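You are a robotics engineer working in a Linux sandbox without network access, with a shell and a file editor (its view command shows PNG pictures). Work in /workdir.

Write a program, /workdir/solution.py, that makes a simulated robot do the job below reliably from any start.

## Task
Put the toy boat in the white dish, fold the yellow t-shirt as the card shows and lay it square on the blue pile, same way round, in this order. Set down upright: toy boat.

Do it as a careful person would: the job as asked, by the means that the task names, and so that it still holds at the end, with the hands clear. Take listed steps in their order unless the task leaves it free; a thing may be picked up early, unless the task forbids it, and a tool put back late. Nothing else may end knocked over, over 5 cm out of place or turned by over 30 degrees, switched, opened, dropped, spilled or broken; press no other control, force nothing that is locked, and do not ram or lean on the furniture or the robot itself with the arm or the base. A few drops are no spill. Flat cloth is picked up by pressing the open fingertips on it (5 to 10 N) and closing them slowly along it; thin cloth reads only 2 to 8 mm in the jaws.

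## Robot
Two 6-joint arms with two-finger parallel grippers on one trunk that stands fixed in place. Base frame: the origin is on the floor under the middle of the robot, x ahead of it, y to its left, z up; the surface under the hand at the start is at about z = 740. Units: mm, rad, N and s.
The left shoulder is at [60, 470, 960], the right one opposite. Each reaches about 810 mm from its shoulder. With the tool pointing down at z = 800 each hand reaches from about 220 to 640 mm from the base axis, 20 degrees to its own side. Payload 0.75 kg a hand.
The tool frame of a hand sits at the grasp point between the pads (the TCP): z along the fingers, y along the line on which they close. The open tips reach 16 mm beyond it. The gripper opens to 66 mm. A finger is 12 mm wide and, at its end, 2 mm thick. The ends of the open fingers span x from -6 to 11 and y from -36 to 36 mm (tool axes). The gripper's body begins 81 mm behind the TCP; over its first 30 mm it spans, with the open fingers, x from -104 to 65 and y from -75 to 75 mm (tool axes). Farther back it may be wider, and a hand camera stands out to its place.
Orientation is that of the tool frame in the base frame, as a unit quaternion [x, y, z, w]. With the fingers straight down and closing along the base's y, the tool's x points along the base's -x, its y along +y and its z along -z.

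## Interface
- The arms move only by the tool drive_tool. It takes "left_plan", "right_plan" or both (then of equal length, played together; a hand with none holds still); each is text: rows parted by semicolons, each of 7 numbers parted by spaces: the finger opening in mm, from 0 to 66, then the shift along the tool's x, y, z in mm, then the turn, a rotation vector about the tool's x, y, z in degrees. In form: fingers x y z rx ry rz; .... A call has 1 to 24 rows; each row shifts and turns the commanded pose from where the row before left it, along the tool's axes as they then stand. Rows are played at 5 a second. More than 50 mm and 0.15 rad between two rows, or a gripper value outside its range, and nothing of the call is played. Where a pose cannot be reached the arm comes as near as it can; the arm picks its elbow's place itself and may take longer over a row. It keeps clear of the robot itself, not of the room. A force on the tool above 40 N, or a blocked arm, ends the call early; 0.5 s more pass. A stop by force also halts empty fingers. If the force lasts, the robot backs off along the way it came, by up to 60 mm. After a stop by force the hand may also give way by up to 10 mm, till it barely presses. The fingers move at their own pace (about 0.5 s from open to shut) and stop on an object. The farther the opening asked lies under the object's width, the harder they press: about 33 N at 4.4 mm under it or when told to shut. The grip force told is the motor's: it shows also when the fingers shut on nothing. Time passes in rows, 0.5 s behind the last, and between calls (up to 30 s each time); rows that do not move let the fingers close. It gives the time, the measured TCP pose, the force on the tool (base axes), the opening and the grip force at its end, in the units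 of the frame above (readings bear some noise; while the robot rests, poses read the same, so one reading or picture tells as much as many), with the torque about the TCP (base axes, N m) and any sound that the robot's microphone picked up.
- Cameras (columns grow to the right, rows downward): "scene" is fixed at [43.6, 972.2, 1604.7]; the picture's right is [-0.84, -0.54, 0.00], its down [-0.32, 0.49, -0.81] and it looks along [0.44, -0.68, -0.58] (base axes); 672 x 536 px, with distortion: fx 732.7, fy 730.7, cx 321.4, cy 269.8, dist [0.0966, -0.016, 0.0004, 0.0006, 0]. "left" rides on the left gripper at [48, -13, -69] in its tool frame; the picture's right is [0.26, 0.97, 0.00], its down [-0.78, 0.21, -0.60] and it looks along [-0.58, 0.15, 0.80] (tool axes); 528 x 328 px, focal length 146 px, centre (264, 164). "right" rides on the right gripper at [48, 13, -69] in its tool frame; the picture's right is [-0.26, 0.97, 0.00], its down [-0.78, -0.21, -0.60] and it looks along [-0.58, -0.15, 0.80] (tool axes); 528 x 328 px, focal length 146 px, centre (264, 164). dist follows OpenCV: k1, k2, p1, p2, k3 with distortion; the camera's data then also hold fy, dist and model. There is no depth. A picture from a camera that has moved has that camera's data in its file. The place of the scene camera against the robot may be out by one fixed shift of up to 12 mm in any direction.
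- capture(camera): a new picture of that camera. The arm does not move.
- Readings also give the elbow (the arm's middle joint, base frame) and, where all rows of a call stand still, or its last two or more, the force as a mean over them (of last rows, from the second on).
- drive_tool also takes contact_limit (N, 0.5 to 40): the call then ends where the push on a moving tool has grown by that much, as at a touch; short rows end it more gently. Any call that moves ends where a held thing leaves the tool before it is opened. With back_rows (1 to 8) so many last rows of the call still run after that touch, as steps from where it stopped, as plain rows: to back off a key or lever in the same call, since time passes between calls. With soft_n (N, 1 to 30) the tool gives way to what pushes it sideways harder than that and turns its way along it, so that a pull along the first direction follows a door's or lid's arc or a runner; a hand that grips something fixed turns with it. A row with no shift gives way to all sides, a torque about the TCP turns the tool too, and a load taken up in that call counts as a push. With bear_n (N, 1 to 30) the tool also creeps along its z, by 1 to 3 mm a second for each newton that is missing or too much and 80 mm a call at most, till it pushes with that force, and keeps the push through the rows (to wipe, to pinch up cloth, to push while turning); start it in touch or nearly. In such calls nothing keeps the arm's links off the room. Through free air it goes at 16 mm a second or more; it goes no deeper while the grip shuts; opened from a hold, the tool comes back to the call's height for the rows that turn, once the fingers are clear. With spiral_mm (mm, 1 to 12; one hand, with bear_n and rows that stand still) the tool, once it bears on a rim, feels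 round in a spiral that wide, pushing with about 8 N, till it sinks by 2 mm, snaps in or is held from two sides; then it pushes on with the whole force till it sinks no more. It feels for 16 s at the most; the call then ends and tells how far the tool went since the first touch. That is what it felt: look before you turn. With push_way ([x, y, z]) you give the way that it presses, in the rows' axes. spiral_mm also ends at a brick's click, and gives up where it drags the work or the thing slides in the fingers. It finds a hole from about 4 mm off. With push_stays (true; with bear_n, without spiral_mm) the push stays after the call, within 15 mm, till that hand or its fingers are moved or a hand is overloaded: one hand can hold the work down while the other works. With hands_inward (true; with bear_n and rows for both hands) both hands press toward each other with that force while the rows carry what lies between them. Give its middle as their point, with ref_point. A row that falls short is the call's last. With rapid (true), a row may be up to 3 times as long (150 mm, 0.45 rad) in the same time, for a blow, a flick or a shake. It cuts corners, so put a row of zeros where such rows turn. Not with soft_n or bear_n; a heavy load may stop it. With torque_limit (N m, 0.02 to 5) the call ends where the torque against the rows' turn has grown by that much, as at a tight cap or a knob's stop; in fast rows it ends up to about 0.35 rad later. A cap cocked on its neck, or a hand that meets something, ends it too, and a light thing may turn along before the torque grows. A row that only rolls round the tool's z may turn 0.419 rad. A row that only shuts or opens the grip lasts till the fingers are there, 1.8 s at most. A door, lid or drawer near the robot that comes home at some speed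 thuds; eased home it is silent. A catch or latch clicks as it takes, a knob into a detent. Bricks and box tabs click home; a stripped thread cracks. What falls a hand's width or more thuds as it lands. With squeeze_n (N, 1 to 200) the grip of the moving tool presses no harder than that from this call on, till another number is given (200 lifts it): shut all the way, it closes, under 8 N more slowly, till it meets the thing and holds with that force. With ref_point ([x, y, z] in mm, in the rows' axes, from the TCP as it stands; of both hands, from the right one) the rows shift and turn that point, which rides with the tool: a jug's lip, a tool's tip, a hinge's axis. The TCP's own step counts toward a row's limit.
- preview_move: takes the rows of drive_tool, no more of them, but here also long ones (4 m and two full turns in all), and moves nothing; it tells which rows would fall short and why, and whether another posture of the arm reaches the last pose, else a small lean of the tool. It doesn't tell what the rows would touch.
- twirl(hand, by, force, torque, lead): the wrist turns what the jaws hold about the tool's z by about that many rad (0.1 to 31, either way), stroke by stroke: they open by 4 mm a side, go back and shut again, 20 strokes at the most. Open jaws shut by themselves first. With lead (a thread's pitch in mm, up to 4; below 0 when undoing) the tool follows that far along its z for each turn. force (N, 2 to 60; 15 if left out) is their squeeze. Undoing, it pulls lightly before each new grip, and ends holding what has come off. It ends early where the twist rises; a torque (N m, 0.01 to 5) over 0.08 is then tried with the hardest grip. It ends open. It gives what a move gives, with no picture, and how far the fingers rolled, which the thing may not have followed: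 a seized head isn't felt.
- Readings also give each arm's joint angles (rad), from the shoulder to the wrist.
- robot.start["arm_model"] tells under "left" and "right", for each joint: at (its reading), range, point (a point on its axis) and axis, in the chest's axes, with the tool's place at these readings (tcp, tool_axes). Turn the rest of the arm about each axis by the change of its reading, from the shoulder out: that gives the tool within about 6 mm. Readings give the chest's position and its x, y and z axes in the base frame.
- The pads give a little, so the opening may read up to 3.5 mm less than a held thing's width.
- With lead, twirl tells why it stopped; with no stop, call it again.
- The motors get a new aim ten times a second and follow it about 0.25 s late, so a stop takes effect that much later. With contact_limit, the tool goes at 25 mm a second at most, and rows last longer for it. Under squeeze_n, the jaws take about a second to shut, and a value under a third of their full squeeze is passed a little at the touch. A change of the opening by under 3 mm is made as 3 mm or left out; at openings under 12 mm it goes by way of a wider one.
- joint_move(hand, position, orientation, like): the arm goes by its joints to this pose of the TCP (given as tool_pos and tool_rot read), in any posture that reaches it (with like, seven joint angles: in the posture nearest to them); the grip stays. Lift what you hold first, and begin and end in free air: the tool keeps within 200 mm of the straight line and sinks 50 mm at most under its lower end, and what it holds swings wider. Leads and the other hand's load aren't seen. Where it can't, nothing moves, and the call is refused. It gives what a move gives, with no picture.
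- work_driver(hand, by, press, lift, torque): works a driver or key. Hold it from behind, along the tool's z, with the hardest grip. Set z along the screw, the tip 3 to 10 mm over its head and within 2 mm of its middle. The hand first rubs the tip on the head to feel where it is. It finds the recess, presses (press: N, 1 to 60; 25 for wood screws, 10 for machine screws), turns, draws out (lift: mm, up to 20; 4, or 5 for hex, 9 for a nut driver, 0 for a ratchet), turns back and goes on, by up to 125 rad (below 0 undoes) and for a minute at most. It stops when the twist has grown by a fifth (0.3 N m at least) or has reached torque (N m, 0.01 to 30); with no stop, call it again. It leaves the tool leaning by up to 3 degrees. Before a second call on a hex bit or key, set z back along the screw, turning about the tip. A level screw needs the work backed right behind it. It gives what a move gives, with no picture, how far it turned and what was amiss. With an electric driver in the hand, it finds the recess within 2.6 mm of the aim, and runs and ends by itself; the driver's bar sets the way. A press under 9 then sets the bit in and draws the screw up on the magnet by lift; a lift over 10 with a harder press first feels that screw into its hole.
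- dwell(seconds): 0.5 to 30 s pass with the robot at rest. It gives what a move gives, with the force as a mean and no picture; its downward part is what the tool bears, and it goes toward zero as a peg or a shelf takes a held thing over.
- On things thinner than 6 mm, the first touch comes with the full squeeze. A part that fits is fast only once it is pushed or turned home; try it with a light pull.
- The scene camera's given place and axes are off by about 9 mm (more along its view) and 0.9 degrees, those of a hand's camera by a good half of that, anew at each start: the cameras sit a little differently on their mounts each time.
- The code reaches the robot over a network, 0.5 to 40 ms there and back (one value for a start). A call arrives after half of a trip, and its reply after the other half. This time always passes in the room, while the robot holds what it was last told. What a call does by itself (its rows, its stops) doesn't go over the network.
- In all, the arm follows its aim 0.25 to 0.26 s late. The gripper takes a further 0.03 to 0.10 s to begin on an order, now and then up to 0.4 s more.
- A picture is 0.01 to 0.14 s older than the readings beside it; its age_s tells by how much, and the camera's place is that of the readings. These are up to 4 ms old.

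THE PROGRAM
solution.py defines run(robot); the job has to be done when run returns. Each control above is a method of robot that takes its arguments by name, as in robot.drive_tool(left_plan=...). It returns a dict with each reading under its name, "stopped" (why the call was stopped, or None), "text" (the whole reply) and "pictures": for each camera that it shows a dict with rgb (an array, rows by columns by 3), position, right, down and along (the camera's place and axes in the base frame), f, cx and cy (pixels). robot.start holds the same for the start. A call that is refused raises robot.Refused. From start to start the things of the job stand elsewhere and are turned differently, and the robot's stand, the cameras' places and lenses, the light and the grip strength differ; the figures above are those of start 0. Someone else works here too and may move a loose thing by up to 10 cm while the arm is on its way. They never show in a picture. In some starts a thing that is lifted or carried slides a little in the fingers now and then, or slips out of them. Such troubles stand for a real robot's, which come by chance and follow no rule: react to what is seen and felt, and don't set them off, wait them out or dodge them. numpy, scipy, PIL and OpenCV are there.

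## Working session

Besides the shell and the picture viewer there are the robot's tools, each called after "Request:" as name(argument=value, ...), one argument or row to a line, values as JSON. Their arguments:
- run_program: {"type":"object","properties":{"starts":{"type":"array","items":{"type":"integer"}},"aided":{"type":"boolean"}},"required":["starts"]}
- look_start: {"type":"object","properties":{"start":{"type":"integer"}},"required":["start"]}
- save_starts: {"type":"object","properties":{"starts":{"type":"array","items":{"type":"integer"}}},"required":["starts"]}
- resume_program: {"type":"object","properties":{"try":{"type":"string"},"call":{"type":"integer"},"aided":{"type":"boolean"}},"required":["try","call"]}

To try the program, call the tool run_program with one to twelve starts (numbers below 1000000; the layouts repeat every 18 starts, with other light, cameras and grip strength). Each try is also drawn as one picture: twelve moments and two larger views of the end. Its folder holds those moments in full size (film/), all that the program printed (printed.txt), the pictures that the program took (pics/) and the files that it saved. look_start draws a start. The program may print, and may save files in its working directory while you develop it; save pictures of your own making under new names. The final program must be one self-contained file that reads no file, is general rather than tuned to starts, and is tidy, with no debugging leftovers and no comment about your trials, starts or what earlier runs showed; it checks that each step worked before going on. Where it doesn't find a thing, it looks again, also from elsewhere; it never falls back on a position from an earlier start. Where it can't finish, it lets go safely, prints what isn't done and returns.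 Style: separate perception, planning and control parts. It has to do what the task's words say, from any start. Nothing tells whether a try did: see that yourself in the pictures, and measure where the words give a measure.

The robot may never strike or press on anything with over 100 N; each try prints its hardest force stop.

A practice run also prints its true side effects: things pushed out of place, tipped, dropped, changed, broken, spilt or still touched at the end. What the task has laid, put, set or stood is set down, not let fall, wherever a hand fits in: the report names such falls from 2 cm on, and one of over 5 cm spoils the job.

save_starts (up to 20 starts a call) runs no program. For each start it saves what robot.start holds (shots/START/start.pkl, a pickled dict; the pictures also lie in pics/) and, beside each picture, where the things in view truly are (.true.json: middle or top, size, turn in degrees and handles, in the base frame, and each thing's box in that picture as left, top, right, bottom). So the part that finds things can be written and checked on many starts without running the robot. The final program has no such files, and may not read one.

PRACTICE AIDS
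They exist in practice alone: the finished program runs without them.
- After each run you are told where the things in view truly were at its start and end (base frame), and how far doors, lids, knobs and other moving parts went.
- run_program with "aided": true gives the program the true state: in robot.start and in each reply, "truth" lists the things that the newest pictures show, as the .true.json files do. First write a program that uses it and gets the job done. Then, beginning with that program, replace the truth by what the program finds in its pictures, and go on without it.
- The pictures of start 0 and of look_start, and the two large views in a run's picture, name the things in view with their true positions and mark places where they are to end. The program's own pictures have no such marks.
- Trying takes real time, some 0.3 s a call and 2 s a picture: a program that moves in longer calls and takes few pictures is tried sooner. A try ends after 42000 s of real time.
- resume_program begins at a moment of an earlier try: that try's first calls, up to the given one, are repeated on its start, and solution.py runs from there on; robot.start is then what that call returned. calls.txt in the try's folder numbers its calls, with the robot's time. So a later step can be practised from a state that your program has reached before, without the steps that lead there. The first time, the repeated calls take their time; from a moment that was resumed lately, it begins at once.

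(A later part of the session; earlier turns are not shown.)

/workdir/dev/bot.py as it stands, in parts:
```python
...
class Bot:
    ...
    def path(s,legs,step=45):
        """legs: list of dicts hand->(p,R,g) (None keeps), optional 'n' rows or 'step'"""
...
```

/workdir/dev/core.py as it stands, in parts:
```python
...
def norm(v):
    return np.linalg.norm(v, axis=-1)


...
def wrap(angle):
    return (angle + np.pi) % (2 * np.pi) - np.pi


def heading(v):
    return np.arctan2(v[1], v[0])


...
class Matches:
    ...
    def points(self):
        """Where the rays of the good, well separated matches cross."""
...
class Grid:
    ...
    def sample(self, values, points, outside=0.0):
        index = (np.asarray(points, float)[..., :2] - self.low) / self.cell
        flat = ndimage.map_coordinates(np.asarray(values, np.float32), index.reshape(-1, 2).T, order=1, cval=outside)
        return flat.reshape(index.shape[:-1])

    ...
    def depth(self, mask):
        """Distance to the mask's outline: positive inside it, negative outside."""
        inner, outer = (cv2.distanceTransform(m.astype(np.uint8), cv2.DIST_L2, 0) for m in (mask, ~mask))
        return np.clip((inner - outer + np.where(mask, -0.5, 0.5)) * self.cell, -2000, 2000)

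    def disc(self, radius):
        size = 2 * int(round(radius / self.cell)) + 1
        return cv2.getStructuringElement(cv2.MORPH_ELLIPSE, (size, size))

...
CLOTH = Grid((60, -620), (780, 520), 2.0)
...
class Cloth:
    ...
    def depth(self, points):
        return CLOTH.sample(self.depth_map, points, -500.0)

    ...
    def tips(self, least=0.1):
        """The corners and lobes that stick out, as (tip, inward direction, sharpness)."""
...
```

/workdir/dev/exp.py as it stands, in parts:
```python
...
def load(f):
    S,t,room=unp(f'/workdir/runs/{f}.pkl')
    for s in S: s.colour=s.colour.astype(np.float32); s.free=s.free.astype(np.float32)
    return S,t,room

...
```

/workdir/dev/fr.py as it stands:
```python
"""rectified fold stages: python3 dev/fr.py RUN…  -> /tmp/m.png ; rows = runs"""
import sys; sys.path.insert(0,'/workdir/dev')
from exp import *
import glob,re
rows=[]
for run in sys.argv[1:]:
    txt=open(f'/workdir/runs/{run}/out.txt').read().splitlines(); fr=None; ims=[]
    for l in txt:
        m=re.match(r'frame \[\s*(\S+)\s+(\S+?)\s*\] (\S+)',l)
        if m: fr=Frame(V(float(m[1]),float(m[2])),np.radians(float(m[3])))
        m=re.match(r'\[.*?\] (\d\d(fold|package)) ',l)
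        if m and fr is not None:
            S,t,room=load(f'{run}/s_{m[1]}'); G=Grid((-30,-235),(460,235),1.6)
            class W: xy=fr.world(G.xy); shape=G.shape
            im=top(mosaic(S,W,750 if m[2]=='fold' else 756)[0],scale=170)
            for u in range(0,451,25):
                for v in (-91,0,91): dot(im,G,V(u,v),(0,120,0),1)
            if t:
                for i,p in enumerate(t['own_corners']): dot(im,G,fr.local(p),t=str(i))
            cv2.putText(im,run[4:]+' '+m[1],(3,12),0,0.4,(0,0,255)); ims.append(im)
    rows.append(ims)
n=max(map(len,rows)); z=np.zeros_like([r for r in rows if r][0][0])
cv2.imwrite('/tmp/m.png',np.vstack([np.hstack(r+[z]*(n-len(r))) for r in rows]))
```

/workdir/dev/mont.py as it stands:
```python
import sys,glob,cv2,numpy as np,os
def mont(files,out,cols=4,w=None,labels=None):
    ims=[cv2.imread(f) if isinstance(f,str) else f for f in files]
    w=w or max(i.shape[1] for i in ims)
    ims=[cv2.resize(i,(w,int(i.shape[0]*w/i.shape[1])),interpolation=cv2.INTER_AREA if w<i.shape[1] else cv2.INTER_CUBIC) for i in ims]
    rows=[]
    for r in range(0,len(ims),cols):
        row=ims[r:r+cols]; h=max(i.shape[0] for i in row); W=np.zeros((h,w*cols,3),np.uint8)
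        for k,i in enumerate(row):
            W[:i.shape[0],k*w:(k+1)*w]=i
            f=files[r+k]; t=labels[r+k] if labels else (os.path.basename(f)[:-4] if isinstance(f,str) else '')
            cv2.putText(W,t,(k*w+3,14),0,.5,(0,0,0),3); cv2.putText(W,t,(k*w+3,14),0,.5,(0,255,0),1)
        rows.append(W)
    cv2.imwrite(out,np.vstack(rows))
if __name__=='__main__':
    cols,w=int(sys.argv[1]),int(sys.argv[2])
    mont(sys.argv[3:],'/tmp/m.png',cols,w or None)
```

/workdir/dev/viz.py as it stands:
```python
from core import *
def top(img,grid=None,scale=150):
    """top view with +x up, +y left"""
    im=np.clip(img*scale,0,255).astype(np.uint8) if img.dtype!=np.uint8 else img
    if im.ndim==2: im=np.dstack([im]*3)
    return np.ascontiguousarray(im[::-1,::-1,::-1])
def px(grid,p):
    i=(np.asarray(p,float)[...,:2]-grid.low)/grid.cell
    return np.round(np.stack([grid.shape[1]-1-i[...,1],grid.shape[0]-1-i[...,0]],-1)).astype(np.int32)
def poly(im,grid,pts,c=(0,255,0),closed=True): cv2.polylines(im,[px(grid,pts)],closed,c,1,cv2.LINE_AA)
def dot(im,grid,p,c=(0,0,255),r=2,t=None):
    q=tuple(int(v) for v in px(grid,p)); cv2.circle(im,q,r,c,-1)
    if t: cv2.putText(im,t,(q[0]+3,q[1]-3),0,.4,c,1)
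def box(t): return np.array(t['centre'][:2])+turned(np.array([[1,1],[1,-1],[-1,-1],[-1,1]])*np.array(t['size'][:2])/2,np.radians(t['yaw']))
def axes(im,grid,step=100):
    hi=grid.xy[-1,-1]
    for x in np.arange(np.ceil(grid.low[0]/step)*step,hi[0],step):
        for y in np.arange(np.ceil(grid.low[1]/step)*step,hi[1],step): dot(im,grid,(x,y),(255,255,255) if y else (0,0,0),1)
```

View /tmp/m.png

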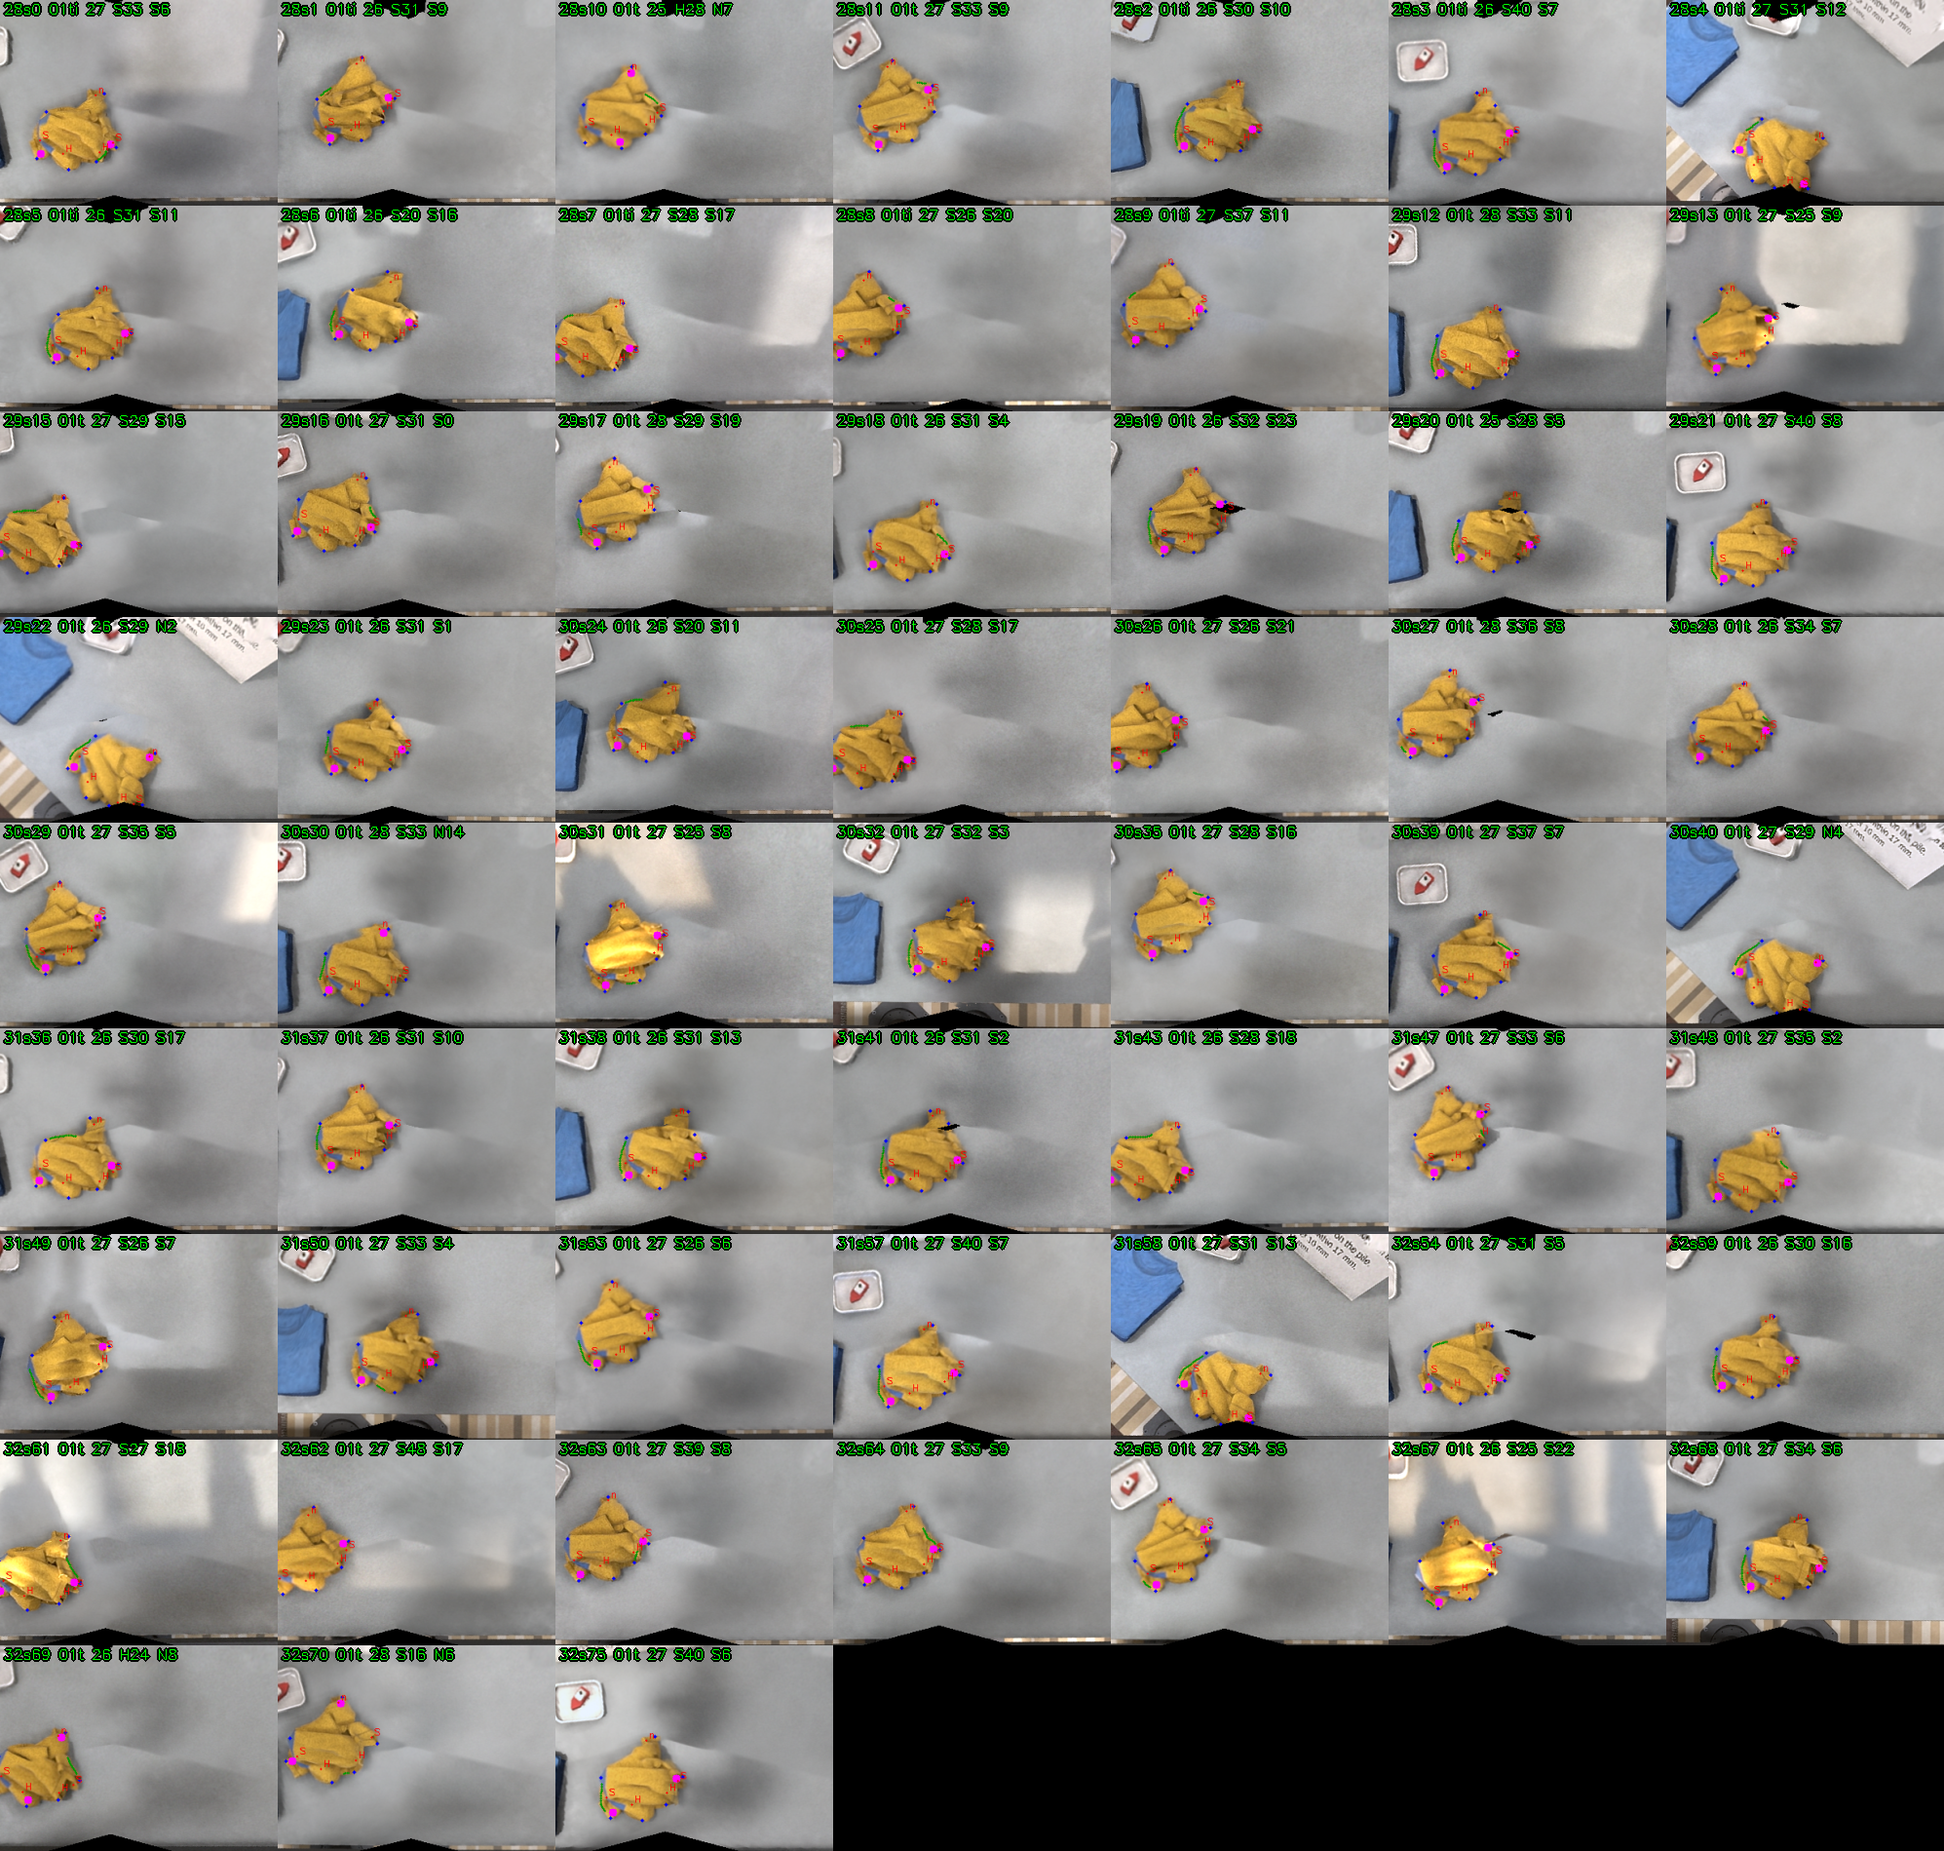

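```bash
cd /workdir/dev; cat > t55.py <<'EOF'
from exp import *
import collections
if not os.path.exists('heaps.pkl') or len(sys.argv)>1:
    D=pickle.load(open('states.pkl','rb')); pickle.dump({k:v for k,v in D.items() if v[3] is None},open('heaps.pkl','wb'))
D=pickle.load(open('heaps.pkl','rb'))
A=collections.defaultdict(list); E=collections.defaultdict(list)
for k,(cl,t,room,prev,pic) in D.items():
    c=cl.points.mean(0); a0=heading(np.array(t['neck'][:2])-c)
    for r in (60,80,100):
        cover=cv2.filter2D(cl.mask.astype(np.float32),-1,CLOTH.disc(r)/CLOTH.disc(r).sum())
        P=np.array([p for p,_,_ in cl.tips(0.06)]); s=CLOTH.sample(cover,P); o=np.argsort(s)
        isn=np.abs(wrap(heading((P-c).T)-a0))<0.3
        E[r].append(s[~isn].min()-s[isn].min())
    z=(cl.points-c)@[1,1j]
    for p in (2,4,8): E['m%d'%p].append(np.degrees(wrap(np.angle((z*np.abs(z)**p).sum())-a0)))
    # deepest point as centre
    d=cl.depth(cl.points); c2=cl.points[d>0.8*d.max()].mean(0); s=norm(P-c2); E['deep'].append(s[isn].max()-s[~isn].max())
    for p,_,s in cl.tips(0.06):
        a=np.degrees(wrap(heading(p-c)-a0)); A[int(np.round(a/15)*15)].append((norm(p-c),400*s))
for a in sorted(A): v=np.array(A[a]); print(a,len(v),'r',np.percentile(v[:,0],[0,50,100]),'s',np.percentile(v[:,1],[0,50,100]))
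np.set_printoptions(precision=3)
for k,v in E.items(): print(k,np.percentile(v,[0,2,5,25,50,95,100]))
EOF
python3 t55.py
```

```text
Traceback (most recent call last):
  File "/workdir/dev/t55.py", line 13, in <module>
    E[r].append(s[~isn].min()-s[isn].min())
                              ~~~~~~~~~~^^
ValueError: zero-size array to reduction operation minimum which has no identity
```

```bash
cd /workdir/dev; sed -i "s/^    c=cl.points.mean(0); a0/    if not k.endswith('01tips'): continue\n    c=cl.points.mean(0); a0/" t55.py; python3 t55.py
```

```text
Traceback (most recent call last):
  File "/workdir/dev/t55.py", line 14, in <module>
    E[r].append(s[~isn].min()-s[isn].min())
                              ~~~~~~~~~~^^
ValueError: zero-size array to reduction operation minimum which has no identity
```

```bash
cd /workdir/dev; sed -i "s/^    for r in (60,80,100):/    if not any(abs(wrap(heading(p-c)-a0))<0.3 for p,_,_ in cl.tips(0.06)): print('no neck tip',k,t['neck'],c,cl.tips(0.06)); continue\n    for r in (60,80,100):/" t55.py; python3 t55.py
```

```text
no neck tip 029_start20/s_01tips [461.0, -125.0, 742.0] [358.5 -81.4] [(array([ 426., -164.]), np.float64(2.4681519854642606), np.float32(0.21108264)), (array([300.,   8.]), np.float64(-0.6388342774170328), np.float32(0.1630365)), (array([276., -84.]), np.float64(0.20655821692238066), np.float32(0.14125559)), (array([ 338., -188.]), np.float64(1.1518576304448436), np.float32(0.13613069)), (array([404.,   4.]), np.float64(-2.2093417771025985), np.float32(0.10217807)), (array([ 300., -144.]), np.float64(0.4031277048502867), np.float32(0.09769377))]
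-165 38 r [88.3 92.2 97.6] s [46.5 55.6 65.7]
-150 20 r [88.8 91.9 95.3] s [48.  52.5 59.3]
-135 1 r [94.1 94.1 94.1] s [67.5 67.5 67.5]
-120 31 r [85.  89.6 91.8] s [31.6 55.7 74.2]
-105 26 r [ 87.8  91.9 100.8] s [45.  54.8 68.8]
-90 8 r [105.9 109.7 112.7] s [72.9 77.  83.2]
-75 37 r [105.3 111.4 119.2] s [ 63.4  79.6 105.7]
-60 12 r [106.8 111.1 116. ] s [ 62.9  75.8 101.1]
-45 2 r [ 96.5 105.8 115. ] s [37.  53.2 69.3]
-30 3 r [100.8 102.3 108.4] s [29.9 41.1 59.8]
-15 18 r [119.1 124.3 127.2] s [ 69.3  90.8 102.9]
0 35 r [114.5 121.4 127.6] s [ 72.6  91.9 112.4]
15 6 r [ 87.8 115.6 117.3] s [27.  94.  96.7]
60 1 r [79.9 79.9 79.9] s [30.6 30.6 30.6]
75 18 r [84.4 88.8 96. ] s [25.2 38.6 61.9]
90 28 r [ 87.6  96.1 101.8] s [36.  42.4 60.6]
105 12 r [ 97.5 100.8 103. ] s [36.5 43.6 50.1]
120 2 r [101.2 110.1 119. ] s [24.2 54.5 84.7]
135 1 r [111.6 111.6 111.6] s [62.9 62.9 62.9]
150 53 r [109.5 114.1 118.5] s [56.5 65.2 96.5]
165 3 r [109.9 110.5 118.3] s [55.7 63.4 65.2]
60 [-0.03  -0.027 -0.008  0.033  0.046  0.088  0.105]
80 [0.002 0.003 0.012 0.046 0.06  0.086 0.113]
100 [0.006 0.018 0.027 0.044 0.056 0.075 0.103]
m2 [-2.876 -1.778 -0.506  5.955 15.905 48.484 64.3  ]
m4 [-4.446 -4.086 -2.82   3.139 13.281 50.846 67.609]
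m8 [-8.209 -6.66  -5.927  0.256  7.799 53.185 73.269]
deep [ 0.866  2.409  3.09   6.233 11.286 16.759 17.94 ]
```

```bash
cd /workdir; python3 dev/fr.py 032_start54 032_start63 032_start75 032_start61 032_start64 032_start67 032_start59 032_start65 032_start68; python3 -c "
import cv2,numpy as np
im=cv2.imread('/tmp/m.png'); h=im.shape[0]//9; w=295
rows=[]
for j in (1,2,3,4):
    rows.append(np.hstack([im[i*h:(i+1)*h,j*w+(75 if j<3 else 50):j*w+(75 if j<3 else 50)+220] for i in range(9)]))
rows[-1]=rows[-1][90:]
for i,n in enumerate('54 63 75 61 64 67 59 65 68'.split()): cv2.putText(rows[0],n+' V%d'%(int(n)%3),(i*220+160,40),0,0.5,(0,0,255))
cv2.imwrite('/tmp/m.png',np.vstack(rows))"; sed -n '/^hem \[/,/^package/p' runs/032_start67/out.txt | cut -c1-300
```

```text
hem [415.   57.4] [407.9 -62. ]
  shut 1.6 ('left', 1.0, 1.3, array([574.7,  29.2, 740. ]), array([  1.5, -10. ,  10.8]), -43, 41) ('right', 1.9, 17.3, array([626.1, -92.9, 740. ]), array([2.9, 4.1, 7.3]), 53, 31) 
[197 t=239.4 r=2105] hemdown [[495.0, -166.0, 772.0], [381.0, -180.0, 793.0], [377.0, -205.0, 759.0], [309.0, -169.0, 776.0]] [247.0, -204.0, 742.0] [ 290.3 -117.2  779.1] [ 390.7 -223.6  785.4] [0.7, 1.9]
package Box(centre=array([ 371.4, -160.6]), yaw=np.float64(0.32472269983033636), size=array([260.1, 187.6])) -8.9 [array([244.6,  46.1]), array([228.1, -89.8])]
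```

View /tmp/m.png

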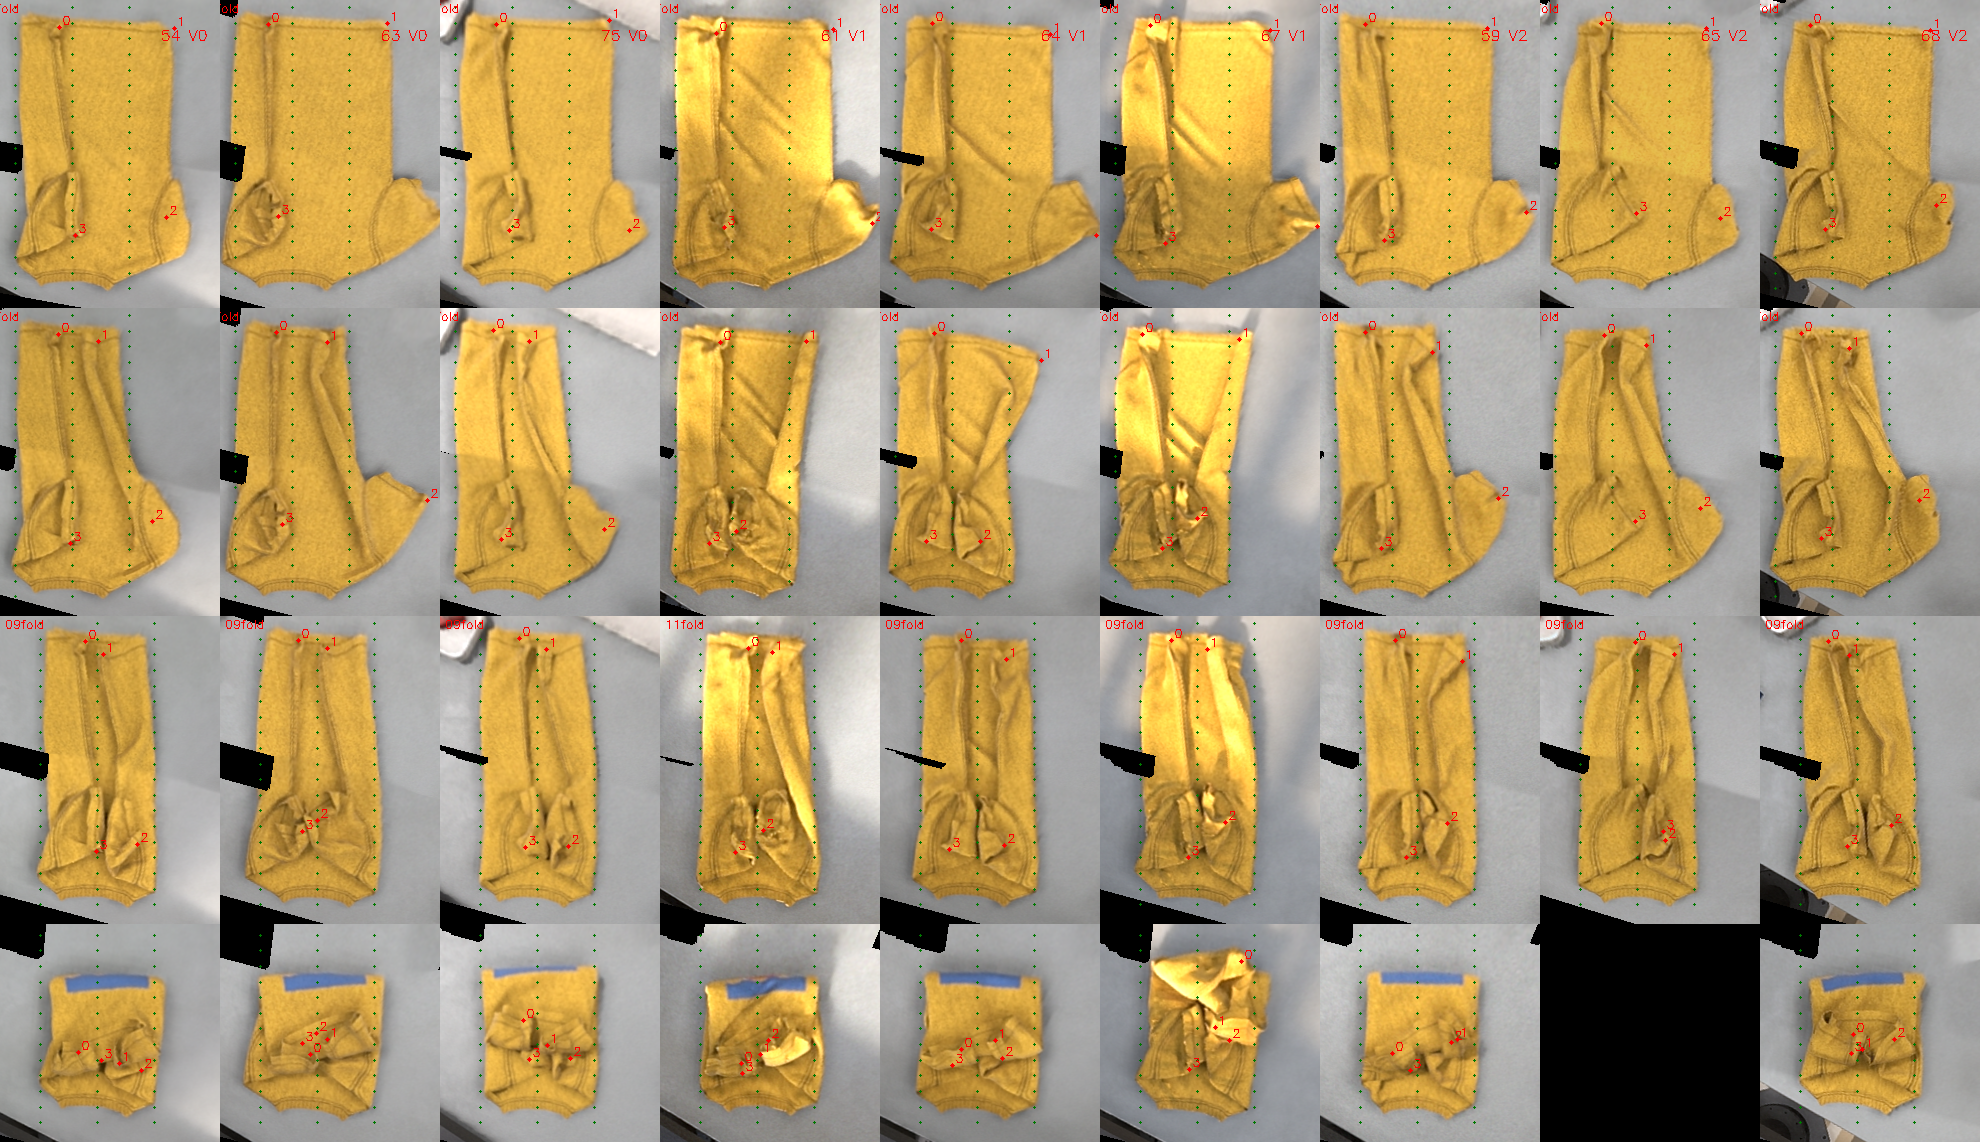

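```bash
cd /workdir/dev; cat > t56.py <<'EOF'
import json,glob,numpy as np
rows=[]
for f in sorted(glob.glob('../runs/03[0-9]_*/calls.log')):
    L=[json.loads(l) for l in open(f)]
    for i,c in enumerate(L[:-3]):
        if 'bear_n' in c['kw']:
            for h in ('left','right'):
                if h+'_plan' in c['kw']:
                    o=L[i+1]['r'][h+'_opening']; F=L[i+1]['r'][h+'_grasp_force']; seq=[]
                    for d in L[i+2:]:
                        p=d['kw'].get(h+'_plan')
                        if p and float(p.split()[0])>0: break
                        if p: seq.append(d['r'][h+'_opening'])
                    rows.append((o,F,seq,f[8:19],c['n'],h))
print(len(rows),np.histogram([r[0] for r in rows],[0,.5,1,1.2,1.4,1.6,1.8,2,2.5,3,4,6,20])[0])
for r in sorted(rows):
    if r[2] and (min(r[2])<1.35 or r[0]<1.6): print(r[0],r[1],r[2][0],r[2][-1],len(r[2]),*r[3:])
EOF
python3 t56.py; grep -h -o "row [0-9]* (row[^)]*)" ../runs/0[23]*/calls.log | sed -E 's/^row [0-9]+ //' | tail -12
```

```text
620 [ 15   2   2   1   1   4  14 111  87 158 121 104]
1.0 1.3 0.7 0.7 1 032_start67 194 left
1.1 24.5 0.8 0.4 8 031_start47 488 left
1.3 31.9 1.2 1.2 1 030_start35 193 left
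1.4 2.5 1.1 1.1 9 031_start41 296 right
1.6 31.3 1.2 1.2 2 032_start62 212 left
1.7 22.7 1.9 0.0 4 032_start69 64 right
1.8 33.9 1.4 1.1 2 031_start41 110 left
2.0 19.5 1.4 1.3 6 031_start48 486 left
2.5 7.2 2.0 0.0 5 031_start48 486 right
2.9 5.0 2.5 0.0 7 031_start41 481 right
3.8 4.3 3.5 0.0 7 030_start30 131 left
4.0 3.0 0.0 0.0 1 032_start69 89 right
4.0 7.5 4.0 0.0 5 031_start41 397 left
4.1 7.2 3.6 0.7 8 031_start48 441 left
4.5 9.7 4.2 0.0 9 032_start70 147 left
4.7 4.1 4.7 0.0 12 030_start31 82 right
4.8 6.5 4.4 0.0 7 031_start37 434 left
5.2 5.2 5.3 0.0 4 032_start62 79 left
7.8 7.3 6.8 0.0 8 030_start31 116 right
(row 1: the arm is stretched; short by 0.0 mm and 0.052 rad)
(row 20: the arm would meet the robot's body; short by 3.0 mm and 0.0 rad)
```

```bash
cd /workdir/dev; python3 hm.py 032_start54 032_start59 032_start61 032_start63 032_start64 032_start68 032_start75; for s in 54 59 61 63 64 68 75; do grep -E "fold held|^laid|hanging|\] st " ../runs/032_start$s/out.txt | sed -E 's/array//g; s/\[\[.*\]\]//' | tr '\n' ' ' | cut -c1-260; echo; done
```

```text
032_start54 top 828.0 pct [ 6.  23.5 31.  36.  41.  46. ]
032_start59 top 826.0 pct [ 6.  18.5 28.5 36.  41.  43.5]
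032_start61 top 839.0 pct [11.  23.5 33.5 38.5 46.  51. ]
032_start63 top 819.0 pct [ 8.5 18.5 26.  31.  33.5 36. ]
032_start64 top 830.0 pct [ 3.5 18.5 28.5 31.  36.  43.5]
032_start68 top 831.0 pct [ 8.5 18.5 31.  33.5 38.5 43.5]
032_start75 top 833.0 pct [ 8.5 21.  28.5 38.5 46.  51. ]
fold held {'left': 8.4, 'right': 8.5} hanging {'left': 8.2, 'right': 8.5} laid (([ 0.8, -0.2, -0.7]), 8.4) (([ 1.8,  0. , -3.4]), 8.0) [257 t=306.4 r=2568] st  [453.0, 309.0, 783.0] 828.0 

fold held {'left': 8.2, 'right': 8.2} hanging {'left': 8.2, 'right': 8.2} laid (([ 0.4,  0.8, -0.7]), 8.0) (([-0.3, -1.2, -0.1]), 7.6) [251 t=306.6 r=2656] st  [438.0, 320.0, 783.0] 826.0 

fold held {'left': 7.8, 'right': 8.6} hanging {'left': 7.8, 'right': 8.6} laid (([ 1.9,  3.3, -0.8]), 7.5) (([-1.3, -2.2, -2.5]), 7.9) [273 t=347.6 r=2783] st  [484.0, 358.0, 783.0] 839.0 

fold held {'left': 8.0, 'right': 8.0} hanging {'left': 8.0, 'right': 7.7} laid (([-0.6,  1.1, -1. ]), 8.0) (([-6.6, -8.9, -7.5]), 7.7) [242 t=282.9 r=2531] st  [467.0, 325.0, 781.0] 819.0 

fold held {'left': 7.7, 'right': 8.1} hanging {'left': 7.7, 'right': 8.1} laid (([ 2.7,  1.4, -0.5]), 7.7) (([-3.6, -2.9, -3.7]), 7.5) [256 t=312.2 r=2514] st  [459.0, 316.0, 783.0] 830.0 

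fold held {'left': 6.4, 'right': 7.8} hanging {'left': 6.2, 'right': 7.6} laid (([1.2, 0.3, 0.1]), 6.2) (([ 0.8, -4.5, -5.1]), 7.3) [249 t=297.8 r=2498] st  [490.0, 183.0, 783.0] 831.0 

fold held {'left': 6.8, 'right': 7.8} hanging {'left': 6.8, 'right': 7.8} laid (([ 0.5,  2.7, -2.9]), 6.5) (([-3.3, -0.2, -0.7]), 7.3) [252 t=303.4 r=2562] st  [439.0, 240.0, 778.0] 833.0 
```

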